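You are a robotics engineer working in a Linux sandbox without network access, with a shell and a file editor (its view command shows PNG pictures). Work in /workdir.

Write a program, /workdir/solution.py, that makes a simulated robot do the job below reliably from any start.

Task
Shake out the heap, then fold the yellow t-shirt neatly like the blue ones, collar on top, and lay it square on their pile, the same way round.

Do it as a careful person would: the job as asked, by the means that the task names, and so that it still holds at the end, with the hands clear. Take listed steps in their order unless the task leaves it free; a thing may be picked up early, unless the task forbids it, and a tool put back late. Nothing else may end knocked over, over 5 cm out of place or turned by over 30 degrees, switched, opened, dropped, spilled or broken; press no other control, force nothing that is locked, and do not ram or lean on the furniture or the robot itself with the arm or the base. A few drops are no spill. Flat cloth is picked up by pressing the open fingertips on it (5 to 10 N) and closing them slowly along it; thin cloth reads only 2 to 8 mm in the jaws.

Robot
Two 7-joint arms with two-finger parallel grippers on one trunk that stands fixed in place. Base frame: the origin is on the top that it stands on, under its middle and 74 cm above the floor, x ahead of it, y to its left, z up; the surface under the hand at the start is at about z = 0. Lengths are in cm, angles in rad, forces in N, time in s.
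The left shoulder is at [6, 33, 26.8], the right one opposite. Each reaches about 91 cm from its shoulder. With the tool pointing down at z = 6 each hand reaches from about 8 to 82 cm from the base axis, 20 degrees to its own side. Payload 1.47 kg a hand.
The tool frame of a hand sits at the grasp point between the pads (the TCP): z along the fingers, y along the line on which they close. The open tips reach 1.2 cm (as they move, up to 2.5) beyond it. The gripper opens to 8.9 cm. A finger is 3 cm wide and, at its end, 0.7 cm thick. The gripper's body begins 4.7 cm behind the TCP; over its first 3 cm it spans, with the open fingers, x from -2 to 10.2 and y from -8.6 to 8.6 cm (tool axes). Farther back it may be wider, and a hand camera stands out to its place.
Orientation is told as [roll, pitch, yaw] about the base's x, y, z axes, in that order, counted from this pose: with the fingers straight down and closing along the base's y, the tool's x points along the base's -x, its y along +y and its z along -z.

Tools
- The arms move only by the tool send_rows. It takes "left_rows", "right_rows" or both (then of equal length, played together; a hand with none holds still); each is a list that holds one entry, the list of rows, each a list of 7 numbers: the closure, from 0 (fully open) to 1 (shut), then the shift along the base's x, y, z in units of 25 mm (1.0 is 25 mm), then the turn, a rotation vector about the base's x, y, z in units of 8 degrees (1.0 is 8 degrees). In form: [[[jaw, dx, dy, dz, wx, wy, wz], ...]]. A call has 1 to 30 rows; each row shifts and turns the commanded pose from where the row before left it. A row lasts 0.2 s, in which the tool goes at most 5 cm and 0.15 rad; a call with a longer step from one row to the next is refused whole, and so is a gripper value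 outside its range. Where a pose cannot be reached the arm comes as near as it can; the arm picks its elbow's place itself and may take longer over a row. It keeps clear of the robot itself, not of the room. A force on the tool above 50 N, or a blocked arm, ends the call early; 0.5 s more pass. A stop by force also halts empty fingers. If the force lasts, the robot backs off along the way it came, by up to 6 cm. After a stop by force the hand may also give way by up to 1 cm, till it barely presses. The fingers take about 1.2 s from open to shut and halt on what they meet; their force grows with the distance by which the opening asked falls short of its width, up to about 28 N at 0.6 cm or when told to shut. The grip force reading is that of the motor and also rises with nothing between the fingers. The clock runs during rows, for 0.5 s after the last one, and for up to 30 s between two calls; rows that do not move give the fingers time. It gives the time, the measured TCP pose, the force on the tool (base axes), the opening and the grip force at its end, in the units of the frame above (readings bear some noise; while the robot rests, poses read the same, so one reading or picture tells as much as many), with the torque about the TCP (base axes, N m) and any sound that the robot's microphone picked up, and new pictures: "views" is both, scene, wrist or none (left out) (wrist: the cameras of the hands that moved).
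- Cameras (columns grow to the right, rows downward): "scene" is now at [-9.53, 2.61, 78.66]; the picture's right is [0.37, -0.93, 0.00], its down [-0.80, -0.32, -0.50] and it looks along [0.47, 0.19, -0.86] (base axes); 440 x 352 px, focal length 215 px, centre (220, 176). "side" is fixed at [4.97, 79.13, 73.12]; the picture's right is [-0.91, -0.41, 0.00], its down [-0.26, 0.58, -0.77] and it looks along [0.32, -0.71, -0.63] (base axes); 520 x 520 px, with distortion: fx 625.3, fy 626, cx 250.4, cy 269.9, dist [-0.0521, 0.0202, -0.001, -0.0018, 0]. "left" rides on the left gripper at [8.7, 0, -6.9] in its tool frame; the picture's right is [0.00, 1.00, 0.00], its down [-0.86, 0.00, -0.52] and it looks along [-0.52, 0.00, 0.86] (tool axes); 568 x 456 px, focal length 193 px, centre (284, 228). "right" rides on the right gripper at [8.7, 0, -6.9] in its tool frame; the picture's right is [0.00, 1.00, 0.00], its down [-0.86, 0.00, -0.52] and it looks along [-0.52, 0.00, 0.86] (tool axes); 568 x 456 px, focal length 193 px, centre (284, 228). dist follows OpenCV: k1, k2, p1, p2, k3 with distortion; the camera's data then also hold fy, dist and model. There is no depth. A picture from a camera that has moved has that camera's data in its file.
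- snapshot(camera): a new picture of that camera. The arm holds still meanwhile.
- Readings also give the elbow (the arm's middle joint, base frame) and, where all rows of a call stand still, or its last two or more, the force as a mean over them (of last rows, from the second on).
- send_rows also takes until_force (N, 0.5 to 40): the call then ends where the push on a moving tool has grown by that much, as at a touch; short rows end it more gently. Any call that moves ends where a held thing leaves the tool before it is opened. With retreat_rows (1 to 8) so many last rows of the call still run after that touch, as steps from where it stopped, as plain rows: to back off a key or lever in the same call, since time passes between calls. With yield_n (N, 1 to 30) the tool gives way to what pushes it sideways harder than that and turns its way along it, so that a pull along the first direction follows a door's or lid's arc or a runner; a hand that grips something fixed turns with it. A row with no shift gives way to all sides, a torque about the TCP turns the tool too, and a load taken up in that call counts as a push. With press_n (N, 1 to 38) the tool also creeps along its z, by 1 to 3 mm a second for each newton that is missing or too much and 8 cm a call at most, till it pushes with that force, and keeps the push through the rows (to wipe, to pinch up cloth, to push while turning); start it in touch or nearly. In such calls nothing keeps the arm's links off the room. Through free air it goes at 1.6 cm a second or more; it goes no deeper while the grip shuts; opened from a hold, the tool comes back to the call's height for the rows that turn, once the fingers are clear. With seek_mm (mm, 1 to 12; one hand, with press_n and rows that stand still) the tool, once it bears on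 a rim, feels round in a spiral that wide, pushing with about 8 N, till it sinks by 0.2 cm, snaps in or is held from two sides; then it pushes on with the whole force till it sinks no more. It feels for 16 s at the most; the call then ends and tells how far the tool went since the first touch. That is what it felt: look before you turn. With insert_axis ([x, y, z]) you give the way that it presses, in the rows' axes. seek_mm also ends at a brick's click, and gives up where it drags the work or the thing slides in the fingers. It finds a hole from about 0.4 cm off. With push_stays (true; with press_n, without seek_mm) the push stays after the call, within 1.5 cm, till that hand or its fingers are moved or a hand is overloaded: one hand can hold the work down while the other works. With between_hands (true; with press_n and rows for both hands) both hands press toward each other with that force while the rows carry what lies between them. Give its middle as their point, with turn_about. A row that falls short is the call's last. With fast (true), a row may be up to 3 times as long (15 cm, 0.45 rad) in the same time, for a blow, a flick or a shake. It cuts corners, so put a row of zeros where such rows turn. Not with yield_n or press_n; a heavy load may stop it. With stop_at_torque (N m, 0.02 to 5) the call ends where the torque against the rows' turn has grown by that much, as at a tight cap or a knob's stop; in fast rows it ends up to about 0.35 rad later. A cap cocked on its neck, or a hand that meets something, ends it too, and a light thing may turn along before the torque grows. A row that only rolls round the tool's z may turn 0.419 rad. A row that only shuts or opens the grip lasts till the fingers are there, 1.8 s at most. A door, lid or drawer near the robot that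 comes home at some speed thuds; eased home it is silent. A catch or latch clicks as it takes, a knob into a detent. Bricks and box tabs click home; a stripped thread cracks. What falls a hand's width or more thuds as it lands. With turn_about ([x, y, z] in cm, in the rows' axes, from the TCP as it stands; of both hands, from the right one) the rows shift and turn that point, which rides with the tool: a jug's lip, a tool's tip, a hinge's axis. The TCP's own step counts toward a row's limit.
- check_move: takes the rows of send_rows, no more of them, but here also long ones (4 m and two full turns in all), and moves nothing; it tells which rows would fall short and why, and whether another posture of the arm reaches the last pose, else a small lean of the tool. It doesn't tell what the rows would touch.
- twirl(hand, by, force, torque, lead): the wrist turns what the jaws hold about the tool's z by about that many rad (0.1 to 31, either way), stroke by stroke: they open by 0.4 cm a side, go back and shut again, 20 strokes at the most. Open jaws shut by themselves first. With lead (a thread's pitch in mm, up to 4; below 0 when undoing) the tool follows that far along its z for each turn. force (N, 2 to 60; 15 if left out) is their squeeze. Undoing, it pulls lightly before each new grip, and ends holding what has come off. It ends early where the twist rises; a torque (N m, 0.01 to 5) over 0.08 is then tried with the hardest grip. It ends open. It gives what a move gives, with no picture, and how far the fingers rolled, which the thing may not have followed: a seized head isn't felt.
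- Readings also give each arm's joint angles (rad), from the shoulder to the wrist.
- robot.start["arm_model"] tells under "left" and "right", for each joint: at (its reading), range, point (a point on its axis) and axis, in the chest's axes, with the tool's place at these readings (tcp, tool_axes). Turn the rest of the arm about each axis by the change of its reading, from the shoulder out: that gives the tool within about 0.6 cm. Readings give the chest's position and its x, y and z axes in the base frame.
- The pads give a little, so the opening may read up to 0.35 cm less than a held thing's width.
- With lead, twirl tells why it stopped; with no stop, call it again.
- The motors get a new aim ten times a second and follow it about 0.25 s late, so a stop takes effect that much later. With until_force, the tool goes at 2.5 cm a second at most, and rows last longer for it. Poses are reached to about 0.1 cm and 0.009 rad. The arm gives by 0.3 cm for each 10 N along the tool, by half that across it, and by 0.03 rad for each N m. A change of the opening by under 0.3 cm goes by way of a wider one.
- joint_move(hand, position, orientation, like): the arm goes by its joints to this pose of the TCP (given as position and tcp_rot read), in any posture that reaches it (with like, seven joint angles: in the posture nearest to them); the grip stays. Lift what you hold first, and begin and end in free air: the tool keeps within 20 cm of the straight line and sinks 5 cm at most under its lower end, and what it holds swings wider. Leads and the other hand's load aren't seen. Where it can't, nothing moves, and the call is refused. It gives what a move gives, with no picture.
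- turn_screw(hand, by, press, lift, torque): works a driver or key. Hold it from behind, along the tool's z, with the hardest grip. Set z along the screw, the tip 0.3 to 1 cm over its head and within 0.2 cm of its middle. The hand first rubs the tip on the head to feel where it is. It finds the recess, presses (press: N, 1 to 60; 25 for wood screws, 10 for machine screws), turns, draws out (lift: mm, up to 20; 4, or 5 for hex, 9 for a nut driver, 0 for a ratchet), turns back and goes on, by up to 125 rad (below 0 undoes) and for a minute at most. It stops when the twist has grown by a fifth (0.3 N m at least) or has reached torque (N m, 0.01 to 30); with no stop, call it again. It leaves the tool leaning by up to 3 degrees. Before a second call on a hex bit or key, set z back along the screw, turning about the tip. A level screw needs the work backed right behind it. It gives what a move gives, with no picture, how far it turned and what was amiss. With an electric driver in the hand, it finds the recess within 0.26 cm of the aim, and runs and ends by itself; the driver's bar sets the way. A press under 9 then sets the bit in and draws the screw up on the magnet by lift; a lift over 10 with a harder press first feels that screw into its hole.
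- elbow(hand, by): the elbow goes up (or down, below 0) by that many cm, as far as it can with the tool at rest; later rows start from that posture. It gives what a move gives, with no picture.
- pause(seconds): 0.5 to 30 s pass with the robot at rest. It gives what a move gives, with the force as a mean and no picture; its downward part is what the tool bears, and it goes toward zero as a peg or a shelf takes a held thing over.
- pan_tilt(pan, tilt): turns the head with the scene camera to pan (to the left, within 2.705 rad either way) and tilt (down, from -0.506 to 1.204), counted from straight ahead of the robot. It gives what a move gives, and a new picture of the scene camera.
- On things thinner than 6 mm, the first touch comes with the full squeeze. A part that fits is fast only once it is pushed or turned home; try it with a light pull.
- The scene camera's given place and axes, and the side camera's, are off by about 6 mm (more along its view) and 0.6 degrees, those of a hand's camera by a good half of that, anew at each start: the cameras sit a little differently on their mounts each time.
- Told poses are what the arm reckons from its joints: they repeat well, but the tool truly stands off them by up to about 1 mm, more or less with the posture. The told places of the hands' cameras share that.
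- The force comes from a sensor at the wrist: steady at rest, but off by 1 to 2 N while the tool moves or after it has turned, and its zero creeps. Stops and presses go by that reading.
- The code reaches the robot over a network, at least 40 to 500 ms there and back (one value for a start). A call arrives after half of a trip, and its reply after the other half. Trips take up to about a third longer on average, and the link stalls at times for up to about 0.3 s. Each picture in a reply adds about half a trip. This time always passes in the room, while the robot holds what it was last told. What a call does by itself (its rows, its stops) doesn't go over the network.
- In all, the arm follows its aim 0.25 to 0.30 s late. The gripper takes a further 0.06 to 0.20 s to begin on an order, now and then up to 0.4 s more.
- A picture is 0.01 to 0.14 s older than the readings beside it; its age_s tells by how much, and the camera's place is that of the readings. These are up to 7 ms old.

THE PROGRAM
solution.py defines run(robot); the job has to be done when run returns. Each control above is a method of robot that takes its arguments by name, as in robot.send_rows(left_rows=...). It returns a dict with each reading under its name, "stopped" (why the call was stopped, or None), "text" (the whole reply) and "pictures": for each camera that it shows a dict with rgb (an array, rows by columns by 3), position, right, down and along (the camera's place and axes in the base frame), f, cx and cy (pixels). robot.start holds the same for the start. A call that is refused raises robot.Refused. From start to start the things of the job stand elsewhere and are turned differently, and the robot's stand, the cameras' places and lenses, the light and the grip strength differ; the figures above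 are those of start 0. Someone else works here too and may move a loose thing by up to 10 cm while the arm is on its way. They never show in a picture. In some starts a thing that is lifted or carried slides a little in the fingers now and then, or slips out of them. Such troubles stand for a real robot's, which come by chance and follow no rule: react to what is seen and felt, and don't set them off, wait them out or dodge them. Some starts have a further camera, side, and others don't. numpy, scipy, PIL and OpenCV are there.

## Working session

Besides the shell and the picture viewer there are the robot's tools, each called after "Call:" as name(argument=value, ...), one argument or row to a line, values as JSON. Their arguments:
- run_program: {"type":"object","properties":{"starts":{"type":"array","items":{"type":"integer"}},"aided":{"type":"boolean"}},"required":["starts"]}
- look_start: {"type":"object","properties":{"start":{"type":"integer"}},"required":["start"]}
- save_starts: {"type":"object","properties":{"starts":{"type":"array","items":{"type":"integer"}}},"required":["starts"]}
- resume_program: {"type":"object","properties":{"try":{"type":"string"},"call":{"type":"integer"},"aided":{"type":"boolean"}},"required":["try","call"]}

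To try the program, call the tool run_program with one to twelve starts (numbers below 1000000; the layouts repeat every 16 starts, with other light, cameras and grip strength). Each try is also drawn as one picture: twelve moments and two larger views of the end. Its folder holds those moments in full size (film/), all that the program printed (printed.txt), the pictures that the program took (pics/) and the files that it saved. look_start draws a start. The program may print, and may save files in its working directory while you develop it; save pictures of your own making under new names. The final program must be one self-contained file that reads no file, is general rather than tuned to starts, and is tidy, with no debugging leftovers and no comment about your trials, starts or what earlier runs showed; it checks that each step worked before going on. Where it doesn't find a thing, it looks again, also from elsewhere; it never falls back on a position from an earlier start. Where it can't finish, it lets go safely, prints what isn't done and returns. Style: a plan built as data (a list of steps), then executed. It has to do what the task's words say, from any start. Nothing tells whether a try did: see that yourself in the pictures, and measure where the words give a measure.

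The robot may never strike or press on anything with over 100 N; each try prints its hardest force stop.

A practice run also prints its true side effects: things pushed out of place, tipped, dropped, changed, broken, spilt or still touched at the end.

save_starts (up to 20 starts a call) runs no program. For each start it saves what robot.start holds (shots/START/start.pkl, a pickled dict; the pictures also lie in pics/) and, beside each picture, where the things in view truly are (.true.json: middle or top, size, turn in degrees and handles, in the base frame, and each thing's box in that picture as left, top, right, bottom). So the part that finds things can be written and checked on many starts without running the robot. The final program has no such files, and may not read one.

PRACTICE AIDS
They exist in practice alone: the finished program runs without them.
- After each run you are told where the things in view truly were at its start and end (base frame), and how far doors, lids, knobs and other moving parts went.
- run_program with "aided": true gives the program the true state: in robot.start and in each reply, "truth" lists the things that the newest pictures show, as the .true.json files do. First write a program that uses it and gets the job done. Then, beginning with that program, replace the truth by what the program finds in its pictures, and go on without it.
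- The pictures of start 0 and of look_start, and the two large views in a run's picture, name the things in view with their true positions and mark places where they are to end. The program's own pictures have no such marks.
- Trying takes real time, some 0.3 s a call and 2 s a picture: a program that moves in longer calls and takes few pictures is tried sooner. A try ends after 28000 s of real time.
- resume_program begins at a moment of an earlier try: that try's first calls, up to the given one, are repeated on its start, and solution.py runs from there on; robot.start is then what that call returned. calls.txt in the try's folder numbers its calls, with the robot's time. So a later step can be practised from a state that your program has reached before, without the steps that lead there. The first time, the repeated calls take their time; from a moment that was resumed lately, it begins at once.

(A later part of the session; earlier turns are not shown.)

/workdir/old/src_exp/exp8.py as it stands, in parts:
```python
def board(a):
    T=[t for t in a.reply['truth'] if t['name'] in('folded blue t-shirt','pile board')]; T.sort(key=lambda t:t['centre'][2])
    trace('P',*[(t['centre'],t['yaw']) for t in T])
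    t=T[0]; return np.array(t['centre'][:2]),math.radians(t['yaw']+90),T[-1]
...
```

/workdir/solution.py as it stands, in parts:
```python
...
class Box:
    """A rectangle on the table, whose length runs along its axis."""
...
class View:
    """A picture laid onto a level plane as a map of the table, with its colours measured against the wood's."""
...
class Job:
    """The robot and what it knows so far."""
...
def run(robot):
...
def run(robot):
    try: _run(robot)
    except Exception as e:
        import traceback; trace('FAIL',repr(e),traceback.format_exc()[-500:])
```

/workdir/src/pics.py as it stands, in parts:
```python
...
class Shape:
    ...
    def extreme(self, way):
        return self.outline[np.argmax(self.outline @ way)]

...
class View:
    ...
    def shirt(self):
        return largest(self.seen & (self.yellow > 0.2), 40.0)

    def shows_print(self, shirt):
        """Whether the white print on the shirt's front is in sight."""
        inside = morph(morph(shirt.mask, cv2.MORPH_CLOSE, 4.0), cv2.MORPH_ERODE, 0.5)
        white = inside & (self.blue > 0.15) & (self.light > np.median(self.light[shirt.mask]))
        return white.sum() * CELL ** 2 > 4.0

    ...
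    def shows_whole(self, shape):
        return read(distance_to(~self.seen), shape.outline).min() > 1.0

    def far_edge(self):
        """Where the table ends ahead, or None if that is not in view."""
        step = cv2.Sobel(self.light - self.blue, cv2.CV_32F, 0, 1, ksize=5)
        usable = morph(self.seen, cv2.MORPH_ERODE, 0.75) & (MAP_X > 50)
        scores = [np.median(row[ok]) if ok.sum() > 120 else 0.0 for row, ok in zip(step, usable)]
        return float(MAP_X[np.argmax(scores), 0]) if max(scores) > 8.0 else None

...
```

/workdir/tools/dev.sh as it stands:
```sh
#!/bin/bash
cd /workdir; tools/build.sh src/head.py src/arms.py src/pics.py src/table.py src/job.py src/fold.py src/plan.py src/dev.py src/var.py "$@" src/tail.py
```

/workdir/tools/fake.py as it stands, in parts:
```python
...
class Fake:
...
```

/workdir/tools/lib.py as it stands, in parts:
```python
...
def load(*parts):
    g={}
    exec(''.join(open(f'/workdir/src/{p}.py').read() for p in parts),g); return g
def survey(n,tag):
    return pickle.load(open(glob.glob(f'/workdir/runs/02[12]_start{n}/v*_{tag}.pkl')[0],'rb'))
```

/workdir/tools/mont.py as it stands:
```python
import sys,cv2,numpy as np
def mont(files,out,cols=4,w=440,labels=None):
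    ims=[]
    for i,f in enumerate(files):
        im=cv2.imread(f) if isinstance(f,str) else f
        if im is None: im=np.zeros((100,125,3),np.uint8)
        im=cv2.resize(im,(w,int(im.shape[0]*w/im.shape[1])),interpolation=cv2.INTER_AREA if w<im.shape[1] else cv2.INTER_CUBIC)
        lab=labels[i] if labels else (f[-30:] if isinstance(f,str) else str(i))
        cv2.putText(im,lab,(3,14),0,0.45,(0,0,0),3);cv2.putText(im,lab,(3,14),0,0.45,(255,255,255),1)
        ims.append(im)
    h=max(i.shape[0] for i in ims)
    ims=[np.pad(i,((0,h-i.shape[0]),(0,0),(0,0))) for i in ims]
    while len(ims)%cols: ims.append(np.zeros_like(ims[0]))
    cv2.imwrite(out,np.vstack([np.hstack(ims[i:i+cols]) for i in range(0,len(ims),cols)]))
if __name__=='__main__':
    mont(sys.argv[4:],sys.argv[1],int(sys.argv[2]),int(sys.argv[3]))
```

```bash
cd /workdir && cat src/fold.py src/plan.py src/dev.py src/var.py src/tail.py tools/fake.py tools/lib.py tools/sheet.py tools/build.sh
```

```text
# ---------------------------------------------------------------- the steps: folding

FLAP_BITE = 2.4


def stroke_out(job, hands, way, z, length=3.0):
    """Lets go while moving on, so that the trailing finger turns down the edge that was in the jaws."""
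    arms = job.arms
    path = [{**{h: arms.skimming(h, Pose(at(arms.pose[h].p[:2] + along * way, height), arms.pose[h].yaw, 0.72))
                for h in hands}, "rows": 3} for along, height in ((0.5, z + 0.3), (0.5 + length, z))]
    arms.follow(path + [{h: pose.but(p=pose.p + [0.0, 0.0, 9.0]) for h, pose in path[-1].items() if h in hands}], touching=True)


def turn_flap(job, side, along, half):
    """Takes the shirt's edge at a station and lays it over toward the middle, the fold lying `half` from there."""
    frame, arms = job.frame, job.arms
    inward = -side * across(frame.axis)
    hold = job.shirt.edge(frame, along=along, side=side, band=1.5) - FLAP_BITE
    flap = max(hold - half - V["short"] / 2, 1.5)
    spot = frame.place(along, side * hold)
    hand = "left" if side > 0 or from_shoulder("right", spot) > 72.0 else "right"
    if arms.pose[OTHER[hand]].p[2] < 30.0 or hand == "right":
        arms.travel({OTHER[hand]: job.parked(OTHER[hand], frame.centre)})
    grip = job.grip(hand, spot, inward, heading(inward), [(at(spot + 2 * flap * inward, 2.0), 0.0)])
    trace("flap", side, round(along, 1), round(hold, 1), round(flap, 1), hand, round(grip.yaw, 2))
    job.pinch({hand: grip})
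    job.carry([{hand: Pose(at(spot + share * flap * inward, z), grip.yaw, 1.0)}
               for share, z in ((0.35, 0.6 * flap + 0.5), (1.0, 0.85 * flap + 0.7), (1.7, 0.5 * flap + 1.2), (2.0, 1.7))], step=2.0)
    stroke_out(job, [hand], inward, V["z"])


def fold_side(job, side):
    """Folds one side onto the back, from the sleeve to the hem."""
    table, body = job.table, job.frame.width / 2
    half = table.folded.width / 2 - 0.3
    for share, narrower in V["flaps"]:
        along = (share - 0.5) * job.frame.length
        if job.shirt.edge(job.frame, along=along, side=side) > half + 1.0:
            turn_flap(job, side, along, half - narrower)
            shirt = job.see_shirt(job.frame.centre)
            frame = frame_of(shirt, job.frame.angle, {1: body} if side < 0 else {-1: half - 0.7})
            job.frame = Box(frame.centre, frame.angle, frame.length, 2 * body)
            trace("side", side, share, fmt(frame), profile(job))
            keep("side", job.view, [], shirt, [corners(Box(frame.centre, frame.angle, frame.length, 2 * half))])


def fold_right_side(job):
    fold_side(job, -1)


def fold_left_side(job):
    fold_side(job, 1)


def end_grips(job, frame, bite, later):
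    """Grips for both hands at the near end of a frame, the cameras turned away from each other."""
    grips = {}
    for hand in HANDS:
        aside = SIDE[hand] * GRIP_SPREAD
        spot = frame.place(bite - job.shirt.edge(frame, aside=aside, side=-1, band=1.0), aside)
        grips[hand] = job.grip(hand, spot, frame.axis, frame.angle, later(hand), camera=frame.angle + SIDE[hand] * math.pi / 2)
    return grips


def fold_across(job):
    """Both hands lay the collar end over onto the hem."""
    shirt = job.see_shirt(job.frame.centre, 1.0)
    frame = job.frame = frame_of(shirt, job.frame.angle, {1: None, -1: None})
    grips = end_grips(job, frame, END_BITE, lambda h: [(at(frame.place(frame.length / 2 - 5.0, SIDE[h] * GRIP_SPREAD), 2.0), 0.0)])
    keep("strip", job.view, [g.spot for g in grips.values()], shirt, [corners(frame)])
    job.pinch(grips)
    arms_ = {h: 0.3 - frame.local(job.arms.pose[h].p[:2])[0] - 1.0 for h in HANDS}
    job.carry([{h: Pose(at(frame.place(0.3 + share * arms_[h], SIDE[h] * (GRIP_SPREAD + 0.2)), rise * arms_[h] + 2.2), grips[h].yaw, 1.0)
                for h in HANDS} for share, rise in ((-0.7, 0.36), (0.0, 0.78), (0.7, 0.42), (1.0, 0.0))], step=3.0)
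    stroke_out(job, HANDS, frame.axis, 1.2, 3.5)
    see_packet(job, frame.place(frame.length / 4))


def see_packet(job, centre):
    shirt = job.see_shirt(centre, FOLDED_HEIGHT)
    job.packet = Box.around(shirt.outline, job.frame.angle)
    trace("packet", fmt(job.packet), round(shirt.area / job.packet.length / job.packet.width, 3))
    keep("packet", job.view, [], shirt, [corners(job.packet)])


# ---------------------------------------------------------------- the steps: the pile


def push(job, pushes, glide, turn):
    """Pushes the board along with the tips of the left hand's open fingers."""
    arms, board = job.arms, job.board
    way, offset, _ = pushes.contact(glide, turn)

    def stand(share, gap):
        centre, angle = pushes.moved(board.centre @ [1, 1j], board.angle, glide, turn, share)
        spot = centre + np.exp(1j * angle) * (offset - gap * way)
        return np.array([spot.real, spot.imag]), angle + np.angle(way)

    def strain(yaw_offset):
        """How badly the wrist, and the camera beside it, fit at the worst place on the way."""
        worst = 0.0
        for spot, ahead in (stand(share, 0.0) for share in np.linspace(0, 1, 7)):
            column = SHOULDER["left"] - spot
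            squeeze = Pose(spot, ahead + yaw_offset, 0.0).girth(unit(column)) + COLUMN_RADIUS + 3.0 - np.linalg.norm(column)
            worst = max(worst, abs(ahead + yaw_offset - bearing("left", spot)) + 0.2 * max(squeeze, 0.0))
        return worst

    spot, ahead = stand(0.0, 0.0)
    yaw_offset = min((wound("left", spot, ahead + flip) - ahead for flip in (0.0, math.pi)), key=strain)

    def pose(share, gap, z=-0.95):
        spot, ahead = stand(share, gap)
        return {"left": arms.skimming("left", Pose(at(spot, z), ahead + yaw_offset, 0.0, 0.1 * math.cos(yaw_offset)))}

    trace("push", np.round(glide, 1), round(turn, 2), np.round(offset, 1), round(strain(yaw_offset), 2))
    arms.travel(pose(0.0, 2.0, 9.0), height=15.0)
    if not arms.follow([pose(0.0, 2.0)], step=2.0, until_force=4.0):
        arms.follow([arms.shifted(["left"], [0.0, 0.0, 9.0])])
        return
    arms.follow([pose(share, 0.0) for share in np.linspace(0.0, 1.0, 2 + int(abs(glide) / 4))]
                + [pose(1.0, 2.0, 0.0), pose(1.0, 2.0, 12.0)], step=2.0, touching=True)


def move_board(job, goal, in_the_way, see, near, straight):
    """Pushes the board, looking again after every push, till it lies at a goal."""
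    pushes = Pushes(job.table, in_the_way)
    for _ in range(9):
        if np.linalg.norm(job.board.centre - goal.centre) < near and abs(wrap(job.board.angle - goal.angle)) < straight:
            return
        step = pushes.first(job.board, goal)
        if step is None:
            break
        push(job, pushes, *step)
        centre, angle = pushes.moved(job.board.centre @ [1, 1j], job.board.angle, *step)
        see(job, np.array([centre.real, centre.imag]), angle)
    raise Setback("the pile could not be pushed into place")


def fetch_pile(job):
    """The pile lies beyond the right hand's reach, so it is pushed up to the folded shirt."""
    see_pile(job, job.board.centre, job.board.angle)
    station = job.table.choose_station(job.packet)
    trace("station", fmt(station))
    move_board(job, station, job.shirt.mask, see_pile, 2.0, 0.1)


def load_pile(job):
    """Both hands take the folded edge and draw the shirt up onto the pile."""
    see_packet(job, job.packet.centre)
    packet, top = job.packet, job.top_shirt
    turn, end = wrap(top.angle - packet.angle), 3.0 - packet.length / 2
    grips = end_grips(job, packet, 3.2, lambda h: [(at(top.place(end, SIDE[h] * GRIP_SPREAD), 7.0), turn)])
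    job.pinch(grips)
    job.carry([{h: Pose(at(top.place(along, SIDE[h] * (GRIP_SPREAD + 0.2)), PILE_TOP + rise), grips[h].yaw + turn, 1.0) for h in HANDS}
               for along, rise in ((17.0, 1.5), (14.0, 4.2), (6.0, 5.2), (-4.0, 3.2), (end - 0.3, 1.7))], step=2.0)
    job.let_go(HANDS, 0.6)
    top = top.seen_from(job.board)
    see_load(job, job.board.centre, job.board.angle)
    job.top_shirt = top
    trace("load", fmt(job.load.seen_from(top.carried_by(job.board))))


def see_load(job, centre, about):
    """Looks at the pile with the yellow shirt on it."""
    for centre in [centre, *SEARCH[::-1]]:
        for _ in range(3):
            job.view = job.look(centre, height=44.0, nod=0.12, back=0.0).at_height(PILE_TOP + FOLDED_HEIGHT)
            job.shirt = job.view.shirt()
            if job.shirt is None:
                break
            if job.view.shows_whole(job.shirt) and np.linalg.norm(job.shirt.centre - centre) < 7.0:
                job.load = Box.around(job.shirt.outline, about)
                seen = find_board(job.view, job.shirt, PILE_TOP + FOLDED_HEIGHT, about)
                home = job.table.home
                job.board = Box(seen.place((seen.length - home.length) / 2), seen.angle, home.length, home.width)
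                trace("loaded", fmt(seen), fmt(job.load))
                keep("load", job.view, [], job.shirt, [corners(job.board), corners(job.load)])
                return
            centre = job.shirt.centre
    raise Setback("the pile is not to be seen")


def return_pile(job):
    """The pile is pushed back to where it lay."""
    see_load(job, job.board.centre, job.board.angle)
    move_board(job, job.table.home, np.zeros(MAP_SHAPE, bool), see_load, 2.0, 0.12)


# ---------------------------------------------------------------- the plan

Step = namedtuple("Step", "name action after_setback")
AGAIN, ANEW = "the same step again", "from the heap"
MOST_SETBACKS = 14

PLAN = [
    Step("look over the table", survey, AGAIN),
    Step("pick up the heap", pick_up, AGAIN),
    Step("shake it out", shake_out, ANEW),
    Step("take its lowest corner", take_lowest, ANEW),
    Step("lay it out corner to corner", lay_corner_to_corner, ANEW),
    Step("lay it out by the shoulders", lay_by_shoulders, ANEW),
    Step("lay it flat by the hem", lay_by_hem, ANEW),
    Step("fold in the right side", fold_right_side, AGAIN),
    Step("fold in the left side", fold_left_side, AGAIN),
    Step("fold the collar end over", fold_across, ANEW),
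    Step("bring the pile up to it", fetch_pile, AGAIN),
    Step("lay it on the pile", load_pile, AGAIN),
    Step("put the pile back", return_pile, AGAIN),
]


def put_down(job, hands):
    """Lowers whatever these hands hold, opens them and lifts them clear."""
    arms = job.arms
    for hand in hands:
        if arms.holds(hand) and arms.pose[hand].p[2] > 12.0:
            arms.follow([{hand: arms.pose[hand].but(p=at(arms.pose[hand].p, 12.0))}], touching=True)
    arms.follow([arms.shifted(hands, jaw=0.3)], touching=True)
    arms.follow([{h: arms.pose[h].but(p=at(arms.pose[h].p, max(arms.pose[h].p[2], 16.0))) for h in hands}], touching=True)


def recover(job, step, setback):
    """Brings the hands into a safe state and tells with which step to go on."""
    way = setback.go_to or step.after_setback
    holding = [hand for hand in HANDS[::-1] if job.arms.holds(hand)]
    if step.action is take_lowest and job.holder in holding:
        holding, way = [job.holder], ANEW
    if way == ANEW and holding:
        job.holder, job.handovers = holding[0], max(job.handovers, 1)
        free = OTHER[job.holder]
        job.arms.follow([job.arms.shifted([free], jaw=0.3)], touching=True)
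        job.arms.travel({free: job.parked(free, hanging_place(job)[0])})
        return shake_out
    put_down(job, HANDS)
    if way == ANEW:
        job.holder, job.handovers = "right", 2
        return pick_up
    return step.action if way == AGAIN else way


def run(robot):
    job, actions = Job(robot), [step.action for step in PLAN]
    index = setbacks = 0
    index = resume(job, index)
    while index < len(PLAN):
        step = PLAN[index]
        checkpoint(job, index, step.name)
        try:
            go_to = step.action(job)
        except (Setback, robot.Refused) as trouble:
            print(f"{step.name}: {trouble}")
            trace("SETBACK", step.name, trouble)
            setbacks += 1
            try:
                if setbacks > MOST_SETBACKS:
                    put_down(job, HANDS)
                    break
                go_to = recover(job, step, trouble if isinstance(trouble, Setback) else Setback(str(trouble)))
            except (Setback, robot.Refused) as worse:
                print(f"could not recover: {worse}")
                trace("SETBACK in recovery", worse)
                go_to = step.action
                if setbacks > MOST_SETBACKS:
                    break
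        index = actions.index(go_to) if go_to else index + 1
    for step in PLAN[index:]:
        print(f"not done: {step.name}")
import time as _time, pickle as _pickle, os as _os
_T0=_time.time(); _LOG=open('log.txt','w'); _N=[0]; _TRUTH=[None]; _K=[0]
def trace(*a):
    print(*a,file=_LOG); _LOG.flush()
def fmt(b): return f'<{b.centre[0]:.1f} {b.centre[1]:.1f} {math.degrees(b.angle):.1f}deg {b.length:.1f}x{b.width:.1f}>'
_f=lambda v:' '.join(f'{x:.1f}' for x in v)
def trace_reply(r):
    _N[0]+=1
    trace(f"  #{_N[0]} r{_time.time()-_T0:.0f} t{r['time_s']}",r['stopped'] or '',*[f"{h[0].upper()}[{_f(r[h+'_position'])}] F[{_f(r[h+'_contact_force'])}] o{r[h+'_opening']} j7 {r[h+'_joint angles'][6]:.1f} ez{r[h+'_elbow'][2]:.0f}" for h in('left','right')])
def trace_truth(r):
    _N[0]+=1; _TRUTH[0]=r.get('truth')
    for t in r.get('truth') or []:
        if t['name']=='yellow t-shirt': trace('       T',*['['+_f(c)+']' for c in t['own_corners']],'n['+_f(t['neck'])+']',t['lies_open'],t['top_z'])
        if t['name'] in('pile board','folded blue t-shirt'): trace('       B',t['name'][:4],_f(t['centre']),t['yaw']+90)
def xy_to_cells(xy):
    xy=np.asarray(xy,float); return np.stack([(Y_LEFT-xy[...,1])/CELL,(X_TOP-xy[...,0])/CELL],-1)
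def corners(b): return [b.place(i*b.length/2,j*b.width/2) for i,j in((1,1),(1,-1),(-1,-1),(-1,1))]
def keep(tag,view,marks=(),shape=None,lines=(),extra=None):
    _K[0]+=1
    im=np.clip(view.rgb[...,::-1],0,255).astype(np.uint8); im[~view.seen]//=3
    if extra is not None: im[extra]=(255,0,255)
    im=cv2.resize(im,None,fx=2,fy=2,interpolation=cv2.INTER_CUBIC)
    px=lambda p:np.rint(xy_to_cells(np.asarray(p)[...,:2])*2+0.5).astype(np.int32)
    if shape is not None: im[tuple(px(shape.outline[::3])[:,::-1].T)]=(255,0,255)
    for l in lines: cv2.polylines(im,[px(l)],True,(255,255,0),1)
    for m in marks: cv2.drawMarker(im,tuple(map(int,px(m))),(0,0,255),0,11,2)
    if shape is not None:
        a=px(shape.centre); w,h=(160,160) if tag in('pile','load','packet') else (250,240)
        im=np.pad(im,((300,300),(300,300),(0,0)))[a[1]+300-h:a[1]+300+h,a[0]+300-w:a[0]+300+w]
    cv2.imwrite(f'v{_K[0]:03d}_{tag}.jpg',im)
    _pickle.dump((view.picture,_TRUTH[0]),open(f'v{_K[0]:03d}_{tag}.pkl','wb'))
def remarks(r): return ' | '.join(l for l in r['text'].split('\n') if ': [' not in l and not l.startswith(('left_','right_','time','chest')))[:260]
def profile(job):
    f=job.frame
    return ' | '.join(' '.join(f'{job.shirt.edge(f,along=(s-0.5)*f.length,side=sd,band=0.4):.1f}' for s in np.arange(0.1,0.96,0.105)) for sd in(1,-1))
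def _plain(x):
    if isinstance(x,Box): return ('Box',[float(v) for v in x.centre],float(x.angle),float(x.length),float(x.width))
    if isinstance(x,Bar): return ('Bar',[float(v) for v in x.middle],float(x.angle),float(x.width))
    if isinstance(x,np.ndarray): return ('arr',x.tolist())
    return x
def _unplain(x):
    if isinstance(x,tuple) and x[0]=='Box': return Box(*x[1:])
    if isinstance(x,tuple) and x[0]=='Bar': b=Bar.__new__(Bar); b.middle,b.angle,b.width=np.array(x[1]),x[2],x[3]; return b
    if isinstance(x,tuple) and x[0]=='arr': return np.array(x[1])
    return x
def checkpoint(job,index,name):
    trace(f'STEP {name} @{_N[0]} r{_time.time()-_T0:.0f}')
    if job.table is None: return
    t=job.table
    s={'name':name,'job':{k:_plain(v) for k,v in vars(job).items() if k not in('robot','arms','table','view','shirt')},'centre':job.shirt.centre.tolist() if job.shirt else [40,15],
       'table':(t.wall,np.packbits(t.clutter).tobytes(),_plain(t.home),_plain(t.folded)),'V':V.get('id'),'at':job.arms.reply['left_position']+job.arms.reply['right_position']}
    _pickle.dump(s,open(f'state{_N[0]:03d}.pkl','wb'))
STATES=None
V={}
VARIANTS=[{}]
def resume(job,index):
    r=job.robot.start
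    vid=int(round(sum(r['right_position'][:2])*100+r['pictures'].get('right',{'f':0})['f']*100))
    if STATES and r.get('time_s',0)>0 or STATES and 'time_s' not in r:
        import zlib,base64
        states=_pickle.loads(zlib.decompress(base64.b64decode(STATES)))
        here=np.array(list(r['left_position'])+list(r['right_position']))
        s=min(states,key=lambda s:np.abs(np.array(s['at'])-here).sum())
        for k,v in s['job'].items(): setattr(job,k,_unplain(v))
        w,c,h,f=s['table']; job.arms.wall=w; job.arms.adopt('left',job.arms.pose['left'].jaw)
        job.table=Table(w,np.unpackbits(np.frombuffer(c,np.uint8)).reshape(MAP_SHAPE)>0,_unplain(h),_unplain(f))
        job.shirt=Shape(within(s['centre'],5)); _N[0]=s['call']; vid=s.get('variant',0)
        index=[p.name for p in PLAN].index(s.get('step') or s['name'])
    V.update(DEFAULT); V.update(VARIANTS[vid%len(VARIANTS)]); V['id']=vid%len(VARIANTS); trace('VARIANT',V)
    return index
DEFAULT={'short':2.5,'z':0.9,'flaps':[(0.25,0.0),(0.56,0.3),(0.95,1.0)]}
VARIANTS=[{},{'short':1.0,'z':1.6},{'flaps':[(0.25,0.0),(0.95,1.0),(0.56,0.3)]},{'short':1.0,'z':1.6,'flaps':[(0.25,0.0),(0.95,1.0),(0.56,0.3)]}]
_run=run
def run(robot):
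    try: _run(robot)
    except Exception as e:
        import traceback; trace('FAIL',repr(e),traceback.format_exc()[-500:])
"""Kinematic stand-in for the robot: catches coding errors without the simulator."""
import pickle,sys,os,copy,math,numpy as np
from scipy.spatial.transform import Rotation as R
class Fake:
    class Refused(Exception): pass
    def __init__(s,n,pics=None):
        s.start=pickle.load(open(f'/workdir/shots/{n}/start.pkl','rb'))
        import json
        s.start['truth']=json.load(open(f'/workdir/shots/{n}/pics/000_scene.true.json'))['things']
        s.pics=[pickle.load(open('/workdir/'+p,'rb'))[0] for p in pics]
        if s.pics: s.start['pictures']=dict(s.start['pictures'],left=s.pics[0],right=s.pics[0])
        s.start['truth'].append({'name':'folded blue t-shirt','centre':[13,56,4],'yaw':-100,'size':[21.5,24.4,2.1]})
        s.r=dict(s.start); s.calls=0
    def send_rows(s,left_rows=None,right_rows=None,views=None,fast=False,**k):
        r=s.r=dict(s.r); s.calls+=1
        for h,rows in(('left',left_rows),('right',right_rows)):
            if not rows: continue
            assert 1<=len(rows[0])<=30
            for row in rows[0]:
                m=3 if fast else 1
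                assert np.linalg.norm(row[1:4])*2.5<=5*m+1e-6,row
                assert np.linalg.norm(row[4:])*math.radians(8)<=0.15*m+1e-6,row
                assert 0<=row[0]<=1,row
                r[h+'_position']=list(np.array(r[h+'_position'])+2.5*np.array(row[1:4]))
                r[h+'_tcp_rot']=list((R.from_rotvec(np.array(row[4:])*math.radians(8))*R.from_euler('xyz',r[h+'_tcp_rot'])).as_euler('xyz'))
                r[h+'_opening']=round(max(0.4,8.9*(1-row[0])),2)
        r['time_s']=round(r['time_s']+0.8+0.2*len((left_rows or right_rows)[0]),1)
        return r
if __name__=='__main__':
    os.makedirs('/tmp/fake',exist_ok=True); os.chdir('/tmp/fake'); sys.path.insert(0,'/workdir')
    import solution; solution.run(Fake(int(sys.argv[1]),sys.argv[2:]))
    os.system("grep -v '  #\\|   T ' log.txt | cut -c1-250| head -40; grep '  #' log.txt | tail -1 | cut -c1-40")
import sys,glob,pickle,os
os.makedirs('/tmp/fake',exist_ok=True); os.chdir('/tmp/fake')
sys.path.insert(0,'/workdir/tools')
from mont import mont
def load(*parts):
    g={}
    exec(''.join(open(f'/workdir/src/{p}.py').read() for p in parts),g); return g
def survey(n,tag):
    return pickle.load(open(glob.glob(f'/workdir/runs/02[12]_start{n}/v*_{tag}.pkl')[0],'rb'))
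import sys,glob,re; sys.path.insert(0,'/workdir/tools')
from mont import mont
# sheet.py RUN 'pattern,pattern' width [starts]
run=sys.argv[1]; pats=sys.argv[2].split(','); w=int(sys.argv[3]); cols=int(sys.argv[4]) if len(sys.argv)>4 else len(pats)
ds=sorted(glob.glob(f'/workdir/runs/{run}_start*'),key=lambda d:int(d.split('start')[1]))
if len(sys.argv)>5: ds=[d for d in ds if d.split('start')[1] in sys.argv[5].split(',')]
fs=[];ls=[]
for d in ds:
    for p in pats:
        every=p.endswith('+'); p=p.rstrip('+')
        g=sorted(glob.glob(f'{d}/v*{p}.jpg'))
        for f in (g if every else g[-1:] or ['none']): fs.append(f); ls.append(d.split('start')[1]+' '+f.split('/')[-1][1:-4])
mont(fs,'/workdir/view/a.png',cols,w,ls)
#!/bin/bash
cd /workdir; cat "$@" > solution.py; python3 -m py_compile solution.py && date
```

```bash
cd /workdir && ls runs | tr '\n' ' ' ; echo; ls runs/008_start*/ -d; ls runs/008_start2 runs/007_start2 runs/018_start* runs/017_start2 runs/021_start2 2>/dev/null | grep -v jpg | tr '\n' ' ' | cut -c1-3000
```

```text
002_start1 003_start1 004_start1 005_start1 005_start2 005_start3 005_start4 006_start3 007_start0 007_start1 007_start11 007_start12 007_start13 007_start15 007_start2 007_start3 007_start5 007_start7 007_start8 007_start9 008_start0 008_start1 008_start11 008_start12 008_start13 008_start15 008_start2 008_start3 008_start5 008_start7 008_start8 008_start9 009_start7 010_start7 011_start7 012_start7 013_start7 014_start7 015_start7 016_start7 017_start7 018_start7 019_start7 020_start7 021_start0 021_start1 021_start2 021_start3 021_start4 021_start5 021_start6 021_start7 022_start10 022_start11 022_start12 022_start13 022_start14 022_start15 022_start8 022_start9 
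runs/008_start0/
runs/008_start1/
runs/008_start11/
runs/008_start12/
runs/008_start13/
runs/008_start15/
runs/008_start2/
runs/008_start3/
runs/008_start5/
runs/008_start7/
runs/008_start8/
runs/008_start9/
runs/007_start2: calls.txt film film.png log.txt pics printed.txt solution.py v01_wide.pkl v02_heap.pkl v03_line.pkl v04_diag.pkl v05_flat.pkl  runs/008_start2: calls.txt film film.png log.txt pics printed.txt solution.py v01_heap.pkl v02_line.pkl  runs/018_start7: calls.txt film film.png log.txt pics printed.txt solution.py v01_side.pkl v02_side.pkl v03_side.pkl v04_side.pkl v05_strip.pkl v06_packet.pkl v08_laid.pkl  runs/021_start2: calls.txt film film.png log.txt pics printed.txt solution.py v01_heap.pkl v02_seek.pkl v03_pile.pkl v04_near.pkl 
```

```bash
cd /workdir && for d in runs/008_start* runs/007_start* runs/009_start7 runs/01*_start7 runs/020_start7 runs/021_start7; do echo $d $(ls $d | grep pkl | tr '\n' ' '); done
```

```text
runs/008_start0 v01_heap.pkl v02_line.pkl
runs/008_start1 v01_heap.pkl v02_line.pkl
runs/008_start11 v01_heap.pkl v02_line.pkl
runs/008_start12 v01_heap.pkl v02_line.pkl v03_diag.pkl v04_flat.pkl v05_hem.pkl
runs/008_start13 v01_heap.pkl v02_line.pkl
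runs/008_start15 v01_heap.pkl v02_line.pkl v03_diag.pkl v04_flat.pkl v05_hem.pkl
runs/008_start2 v01_heap.pkl v02_line.pkl
runs/008_start3 v01_heap.pkl v02_line.pkl v03_diag.pkl
runs/008_start5 v01_heap.pkl v02_line.pkl
runs/008_start7 v01_heap.pkl v02_line.pkl v03_diag.pkl v04_flat.pkl v05_hem.pkl
runs/008_start8 v01_heap.pkl v02_line.pkl v03_diag.pkl
runs/008_start9 v01_heap.pkl v02_line.pkl
runs/007_start0 v01_wide.pkl v02_heap.pkl v03_line.pkl v04_diag.pkl v05_flat.pkl
runs/007_start1 v01_wide.pkl v02_heap.pkl v03_line.pkl v04_diag.pkl v05_flat.pkl
runs/007_start11 v01_wide.pkl v02_heap.pkl
runs/007_start12 v01_wide.pkl v02_heap.pkl v03_line.pkl v04_diag.pkl v05_flat.pkl
runs/007_start13 v01_wide.pkl v02_heap.pkl v03_line.pkl v04_diag.pkl v05_flat.pkl
runs/007_start15 v01_wide.pkl v02_heap.pkl v03_line.pkl v04_diag.pkl v05_flat.pkl
runs/007_start2 v01_wide.pkl v02_heap.pkl v03_line.pkl v04_diag.pkl v05_flat.pkl
runs/007_start3 v01_wide.pkl v02_heap.pkl v03_line.pkl v04_diag.pkl v05_flat.pkl
runs/007_start5 v01_wide.pkl v02_heap.pkl v03_line.pkl v04_diag.pkl v05_flat.pkl
runs/007_start7 v01_wide.pkl v02_heap.pkl v03_line.pkl v04_diag.pkl v05_flat.pkl
runs/007_start8 v01_wide.pkl v02_heap.pkl v03_line.pkl v04_diag.pkl v05_flat.pkl
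runs/007_start9 v01_wide.pkl v02_heap.pkl v03_line.pkl v04_diag.pkl v05_flat.pkl
runs/009_start7 v01_side.pkl v02_side.pkl v03_side.pkl
runs/010_start7 v01_strip.pkl v02_packet.pkl v03_pile.pkl v06_done.pkl
runs/011_start7 v01_packet.pkl v02_pile.pkl v05_done.pkl
runs/012_start7 v02_done.pkl
runs/013_start7
runs/014_start7
runs/015_start7
runs/016_start7 v01_arrived.pkl v02_corner.pkl v03_corner.pkl v04_done.pkl
runs/017_start7 v01_pile.pkl v02_pile.pkl v03_pile.pkl v04_done.pkl v05_pile.pkl v06_back.pkl
runs/018_start7 v01_side.pkl v02_side.pkl v03_side.pkl v04_side.pkl v05_strip.pkl v06_packet.pkl v08_laid.pkl
runs/019_start7
runs/020_start7
runs/021_start7 v01_heap.pkl v02_seek.pkl v03_pile.pkl v04_near.pkl
```

```bash
cd /workdir && cat > tools/dry.py <<'EOF'
"""Dry run on layout 7 with saved pictures chosen by the calling step."""
import sys,os,pickle,inspect,time
sys.path.insert(0,'/workdir/tools'); sys.path.insert(0,'/workdir')
from fake import Fake
os.makedirs('/tmp/fake',exist_ok=True); os.chdir('/tmp/fake'); os.system('rm -f *.pkl *.jpg')
import solution as S, numpy as np
P=lambda f:pickle.load(open('/workdir/runs/'+f+'.pkl','rb'))[0]
seq={'survey':['021_start7/v01_heap','021_start7/v04_near'],'pick_up':['021_start7/v01_heap'],'take_lowest':['008_start7/v02_line'],
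 'lay_corner_to_corner':['008_start7/v03_diag'],'lay_by_shoulders':['008_start7/v03_diag','008_start7/v04_flat'],'lay_by_hem':['008_start7/v04_flat','008_start7/v05_hem'],
 'fold_right_side':['018_start7/v01_side','018_start7/v02_side'],'fold_left_side':['018_start7/v03_side','018_start7/v04_side'],'fold_across':['018_start7/v05_strip','018_start7/v06_packet'],
 'load_pile':['018_start7/v06_packet'],'see_load':['017_start7/v04_done'],'see_pile':['021_start7/v03_pile']}
last=[None]
def picture(job,hand):
    names=[f.function for f in inspect.stack()]
    if 'still_there' in names: return S.View(last[0])
    for n in names:
        if n in seq:
            f=seq[n][0] if len(seq[n])==1 else seq[n].pop(0)
            last[0]=P(f); return S.View(last[0])
    raise Exception(names)
S.Job.picture=picture
_push=S.push
def move_board(job,goal,in_the_way,see,near,straight,_m=S.move_board):
    def see2(job,c,a): job.board=S.Box(c,a,job.board.length,job.board.width)
    return _m(job,goal,in_the_way,see2,near,straight)
S.move_board=move_board
f=Fake(7,[]); f.start['time_s']=0.0
for h in('left','right'): pass
_sr=f.send_rows
def send_rows(**k):
    r=_sr(**k)
    for h in('left','right'): r[h+'_contact_force']=[0,0,10.0 if r[h+'_position'][2]<2.6 else 0.0]
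    return r
f.send_rows=send_rows
t=time.time(); S.run(f); print('cpu',time.time()-t)
os.system("grep -v '  #\\|   T ' log.txt | cut -c1-250| head -120; grep '  #' log.txt | tail -1 | cut -c1-40")
EOF
tools/dev.sh && timeout 500 python3 tools/dry.py
```

```text
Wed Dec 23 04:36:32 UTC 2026
VARIANT {'short': 2.5, 'z': 0.9, 'flaps': [(0.25, 0.0), (0.56, 0.3), (0.95, 1.0)], 'id': 0}
STEP look over the table @0 r0
SETBACK look over the table the far edge of the table is not to be seen
STEP look over the table @6 r0
SETBACK look over the table the yellow shirt is not to be seen
STEP look over the table @16 r1
SETBACK look over the table the yellow shirt is not to be seen
STEP look over the table @26 r1
SETBACK look over the table the yellow shirt is not to be seen
STEP look over the table @36 r1
SETBACK look over the table the yellow shirt is not to be seen
STEP look over the table @46 r2
SETBACK look over the table the yellow shirt is not to be seen
STEP look over the table @56 r2
SETBACK look over the table the yellow shirt is not to be seen
STEP look over the table @66 r3
SETBACK look over the table the yellow shirt is not to be seen
STEP look over the table @76 r3
SETBACK look over the table the yellow shirt is not to be seen
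STEP look over the table @86 r4
SETBACK look over the table the yellow shirt is not to be seen
STEP look over the table @96 r4
SETBACK look over the table the yellow shirt is not to be seen
STEP look over the table @106 r4
SETBACK look over the table the yellow shirt is not to be seen
STEP look over the table @116 r5
SETBACK look over the table the yellow shirt is not to be seen
STEP look over the table @126 r5
SETBACK look over the table the yellow shirt is not to be seen
STEP look over the table @136 r6
SETBACK look over the table the yellow shirt is not to be seen
  #146 r6 t422.0  L[46.5 60.0 44.5] F[0.
look over the table: the far edge of the table is not to be seen
look over the table: the yellow shirt is not to be seen
look over the table: the yellow shirt is not to be seen
look over the table: the yellow shirt is not to be seen
look over the table: the yellow shirt is not to be seen
look over the table: the yellow shirt is not to be seen
look over the table: the yellow shirt is not to be seen
look over the table: the yellow shirt is not to be seen
look over the table: the yellow shirt is not to be seen
look over the table: the yellow shirt is not to be seen
look over the table: the yellow shirt is not to be seen
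look over the table: the yellow shirt is not to be seen
look over the table: the yellow shirt is not to be seen
look over the table: the yellow shirt is not to be seen
look over the table: the yellow shirt is not to be seen
not done: look over the table
not done: pick up the heap
not done: shake it out
not done: take its lowest corner
not done: lay it out corner to corner
not done: lay it out by the shoulders
not done: lay it flat by the hem
not done: fold in the right side
not done: fold in the left side
not done: fold the collar end over
not done: bring the pile up to it
not done: lay it on the pile
not done: put the pile back
cpu 6.026849985122681
```

```bash
cd /workdir && cat src/s1.py; cat > /tmp/t.py <<'EOF'
import sys; sys.path.insert(0,'/workdir/tools')
from lib import *
g=load('head','arms','pics')
for n in range(16):
    print(n,[(t,g['View'](survey(n,t)[0]).far_edge(),[round(v) for v in survey(n,t)[0]['position']]) for t in('heap','seek','near')])
EOF
python3 /tmp/t.py
```

```text
def run(robot):
    a=Arms(robot)
    views=[View(p,3.0,k!='scene') for k,p in robot.start['pictures'].items() if k!='side']
    heap=max((s for s in (v.shirt() for v in views) if s),key=lambda s:s.area)
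    def look(c,z=44,right=None):
        p=at(outside('left',c,24),z); g={'left':Pose(p,wound('left',p,0.0),0.0,0.2)}
        if right is not None: g['right']=right
        a.travel(g,views='wrist'); return View(a.reply['pictures']['left'])
    y=heap.centre[1]
    v=look(np.array([36,y-4]),right=Pose([30,min(y-44,-15),40],-0.6,0.0)); keep('heap',v,[],v.shirt(),reply=a.reply)
    v=look(np.array([24,y+50])); s=View(v.picture,4).pile(); keep('seek',v,[],s,reply=a.reply)
    v=look(s.centre+[2,0],40); s=View(v.picture,4).pile(); keep('pile',v,[],s,reply=a.reply)
    v=look(s.centre+[2,0],24); keep('near',v,[],s,reply=a.reply)
0 [('heap', None, [43, 21, 55]), ('seek', None, [31, 75, 55]), ('near', None, [23, 94, 35])]
1 [('heap', 69.25, [43, 3, 55]), ('seek', None, [31, 57, 55]), ('near', None, [21, 62, 35])]
2 [('heap', 69.25, [43, -4, 55]), ('seek', None, [31, 50, 55]), ('near', None, [22, 57, 35])]
3 [('heap', None, [43, -3, 55]), ('seek', None, [31, 51, 55]), ('near', None, [25, 66, 35])]
4 [('heap', 69.25, [43, 4, 55]), ('seek', None, [31, 58, 55]), ('near', None, [19, 74, 35])]
5 [('heap', 69.5, [43, -2, 55]), ('seek', None, [31, 52, 55]), ('near', None, [17, 66, 35])]
6 [('heap', 69.25, [43, 6, 55]), ('seek', None, [31, 60, 55]), ('near', None, [21, 76, 35])]
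7 [('heap', None, [43, -7, 55]), ('seek', None, [32, 48, 55]), ('near', None, [22, 63, 35])]
8 [('heap', 73.5, [43, 31, 55]), ('seek', None, [30, 84, 55]), ('near', None, [25, 96, 35])]
9 [('heap', 69.5, [43, 4, 55]), ('seek', None, [31, 58, 55]), ('near', None, [20, 74, 35])]
10 [('heap', None, [43, -2, 55]), ('seek', None, [31, 52, 55]), ('near', None, [23, 64, 35])]
11 [('heap', 68.5, [41, -16, 56]), ('seek', None, [36, 37, 55]), ('near', None, [22, 58, 35])]
12 [('heap', 73.25, [43, 33, 55]), ('seek', None, [30, 85, 55]), ('near', None, [24, 99, 35])]
13 [('heap', 70.5, [43, -1, 55]), ('seek', None, [31, 53, 55]), ('near', None, [20, 68, 35])]
14 [('heap', None, [43, 5, 55]), ('seek', None, [31, 59, 55]), ('near', None, [27, 67, 35])]
15 [('heap', None, [43, 10, 55]), ('seek', None, [31, 64, 55]), ('near', None, [21, 77, 35])]
```

```bash
cd /workdir && sed -i "s|^S.Job.picture=picture|S.Job.picture=picture\nS.View.far_edge=lambda v:74.7|" tools/dry.py && timeout 500 python3 tools/dry.py 2>&1 | cut -c1-220 | head -90
```

```text
VARIANT {'short': 2.5, 'z': 0.9, 'flaps': [(0.25, 0.0), (0.56, 0.3), (0.95, 1.0)], 'id': 0}
STEP look over the table @0 r0
pile <12.4 62.7 19.5deg 27.9x22.9> <12.6 62.6 18.4deg 23.1x20.2>
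table 74.7 -23.5 6.5 <42.3 3.4 -8.0deg 48.2x35.0> <12.6 62.6 18.4deg 24.1x21.2>
STEP pick up the heap @3 r1
hover right 0.0 0.0
STEP shake it out @9 r1
STEP take its lowest corner @11 r1
hover left 0.0 0.0
STEP lay it out corner to corner @18 r1
taut 60.169254233264404
diag 921.8125
hem 24.4 27.0 922
STEP lay it out by the shoulders @27 r1
hover left 0.0 0.0
taut 60.1692542332644
SETBACK lay it out by the shoulders the yellow shirt is not to be seen
STEP pick up the heap @58 r2
hover right 0.0 0.0
STEP shake it out @64 r3
STEP take its lowest corner @66 r3
hover left 0.0 0.0
STEP shake it out @76 r3
STEP take its lowest corner @78 r3
hover right 0.0 0.0
STEP lay it out corner to corner @85 r3
taut 60.169254233264404
diag 921.8125
hem 24.4 27.0 922
STEP lay it out by the shoulders @93 r3
SETBACK lay it out by the shoulders the yellow shirt is not to be seen
STEP pick up the heap @111 r4
hover right 0.0 0.0
STEP shake it out @117 r4
STEP take its lowest corner @119 r4
hover left 0.0 0.0
STEP shake it out @129 r4
STEP take its lowest corner @131 r4
hover right 0.0 0.0
STEP lay it out corner to corner @138 r4
taut 60.169254233264404
diag 921.8125
hem 24.4 27.0 922
STEP lay it out by the shoulders @146 r4
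SETBACK lay it out by the shoulders the yellow shirt is not to be seen
STEP pick up the heap @164 r5
hover right 0.0 0.0
STEP shake it out @170 r5
STEP take its lowest corner @172 r5
hover left 0.0 0.0
STEP shake it out @182 r6
STEP take its lowest corner @184 r6
hover right 0.0 0.0
STEP lay it out corner to corner @191 r6
taut 60.169254233264404
diag 921.8125
hem 24.4 27.0 922
STEP lay it out by the shoulders @199 r6
SETBACK lay it out by the shoulders the yellow shirt is not to be seen
STEP pick up the heap @217 r7
hover right 0.0 0.0
STEP shake it out @223 r7
STEP take its lowest corner @225 r7
hover left 0.0 0.0
STEP shake it out @235 r7
STEP take its lowest corner @237 r7
hover right 0.0 0.0
STEP lay it out corner to corner @244 r7
taut 60.169254233264404
diag 921.8125
hem 24.4 27.0 922
STEP lay it out by the shoulders @252 r7
SETBACK lay it out by the shoulders the yellow shirt is not to be seen
STEP pick up the heap @270 r8
hover right 0.0 0.0
STEP shake it out @276 r8
STEP take its lowest corner @278 r8
hover left 0.0 0.0
STEP shake it out @288 r8
STEP take its lowest corner @290 r8
hover right 0.0 0.0
STEP lay it out corner to corner @297 r8
taut 60.169254233264404
diag 921.8125
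hem 24.4 27.0 922
STEP lay it out by the shoulders @305 r9
SETBACK lay it out by the shoulders the yellow shirt is not to be seen
STEP pick up the heap @323 r10
hover right 0.0 0.0
STEP shake it out @329 r10
```

```bash
cd /workdir && sed -i "s|^S.Job.picture=picture|S.Job.picture=picture\nS.View.shows_whole=lambda v,s:True|" tools/dry.py && timeout 500 python3 tools/dry.py 2>&1 | cut -c1-220 | head -70
```

```text
VARIANT {'short': 2.5, 'z': 0.9, 'flaps': [(0.25, 0.0), (0.56, 0.3), (0.95, 1.0)], 'id': 0}
STEP look over the table @0 r0
pile <12.4 62.7 19.5deg 27.9x22.9> <12.6 62.6 18.4deg 23.1x20.2>
table 74.7 -23.5 6.5 <42.3 3.4 -8.0deg 48.2x35.0> <12.6 62.6 18.4deg 24.1x21.2>
STEP pick up the heap @3 r1
hover right 0.0 0.0
STEP shake it out @9 r1
STEP take its lowest corner @11 r1
hover left 0.0 0.0
STEP lay it out corner to corner @18 r1
taut 60.169254233264404
diag 921.8125
hem 24.4 27.0 922
STEP lay it out by the shoulders @27 r1
hover left 0.0 0.0
taut 60.1692542332644
hem 47.4 34.2 1288
hem 47.4 34.2 1288
SETBACK lay it out by the shoulders the hem did not come to lie open
STEP pick up the heap @43 r1
hover right 0.0 0.0
STEP shake it out @49 r1
STEP take its lowest corner @51 r2
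hover left 0.0 0.0
STEP shake it out @61 r2
STEP take its lowest corner @63 r2
hover right 0.0 0.0
STEP lay it out corner to corner @70 r2
taut 60.169254233264404
diag 921.8125
hem 24.4 27.0 922
STEP lay it out by the shoulders @78 r2
hover left 0.0 0.0
taut 60.169254233264404
hem 47.4 34.2 1288
hem 47.4 34.2 1288
SETBACK lay it out by the shoulders the hem did not come to lie open
STEP pick up the heap @94 r2
hover right 0.0 0.0
STEP shake it out @100 r2
STEP take its lowest corner @102 r2
hover left 0.0 0.0
STEP shake it out @112 r2
STEP take its lowest corner @114 r2
hover right 0.0 0.0
STEP lay it out corner to corner @121 r3
taut 60.169254233264404
diag 921.8125
hem 24.4 27.0 922
STEP lay it out by the shoulders @129 r3
hover left 0.0 0.0
taut 60.169254233264404
hem 47.4 34.2 1288
hem 47.4 34.2 1288
SETBACK lay it out by the shoulders the hem did not come to lie open
STEP pick up the heap @145 r3
hover right 0.0 0.0
STEP shake it out @151 r3
STEP take its lowest corner @153 r3
hover left 0.0 0.0
STEP shake it out @163 r3
STEP take its lowest corner @165 r3
hover right 0.0 0.0
STEP lay it out corner to corner @172 r3
taut 60.169254233264404
diag 921.8125
hem 24.4 27.0 922
STEP lay it out by the shoulders @180 r4
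hover left 0.0 0.0
taut 60.169254233264404
```

```bash
cd /workdir && cat > /tmp/t.py <<'EOF'
import sys; sys.path.insert(0,'/workdir/tools')
from lib import *
g=load('head','arms','pics','table','job','dev')
os.system('rm -f /tmp/fake/*.jpg')
fs=[]
for f in ['008_start7/v03_diag','008_start7/v04_flat','008_start7/v05_hem','008_start12/v03_diag','008_start12/v04_flat','008_start12/v05_hem','008_start15/v03_diag','008_start15/v04_flat','008_start15/v05_hem']:
    p=pickle.load(open('/workdir/runs/'+f+'.pkl','rb'))[0]
    v=g['View'](p); s=v.shirt()
    tips=[s.extreme(g['direction'](k*0.7)) for k in(1,-1)]
    print(f,v.shows_whole(s),v.shows_print(s),s.area,[round(x) for x in p['position']])
    g['keep']('x',v,tips,s)
mont(sorted(glob.glob('/tmp/fake/v*_x.jpg')),'/workdir/view/a.png',3,400)
EOF
python3 /tmp/t.py 2>&1 | tail -12
```

```text
008_start7/v03_diag True False 921.8125 [40, 12, 53]
008_start7/v04_flat False False 1287.5625 [41, 0, 53]
008_start7/v05_hem True False 1581.6875 [41, 0, 53]
008_start12/v03_diag True False 896.75 [39, 42, 53]
008_start12/v04_flat False False 1092.375 [41, 35, 53]
008_start12/v05_hem True False 1549.75 [41, 35, 53]
008_start15/v03_diag True False 328.875 [40, 22, 53]
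008_start15/v04_flat True False 423.625 [41, 15, 53]
008_start15/v05_hem True False 606.5625 [41, 15, 53]
```

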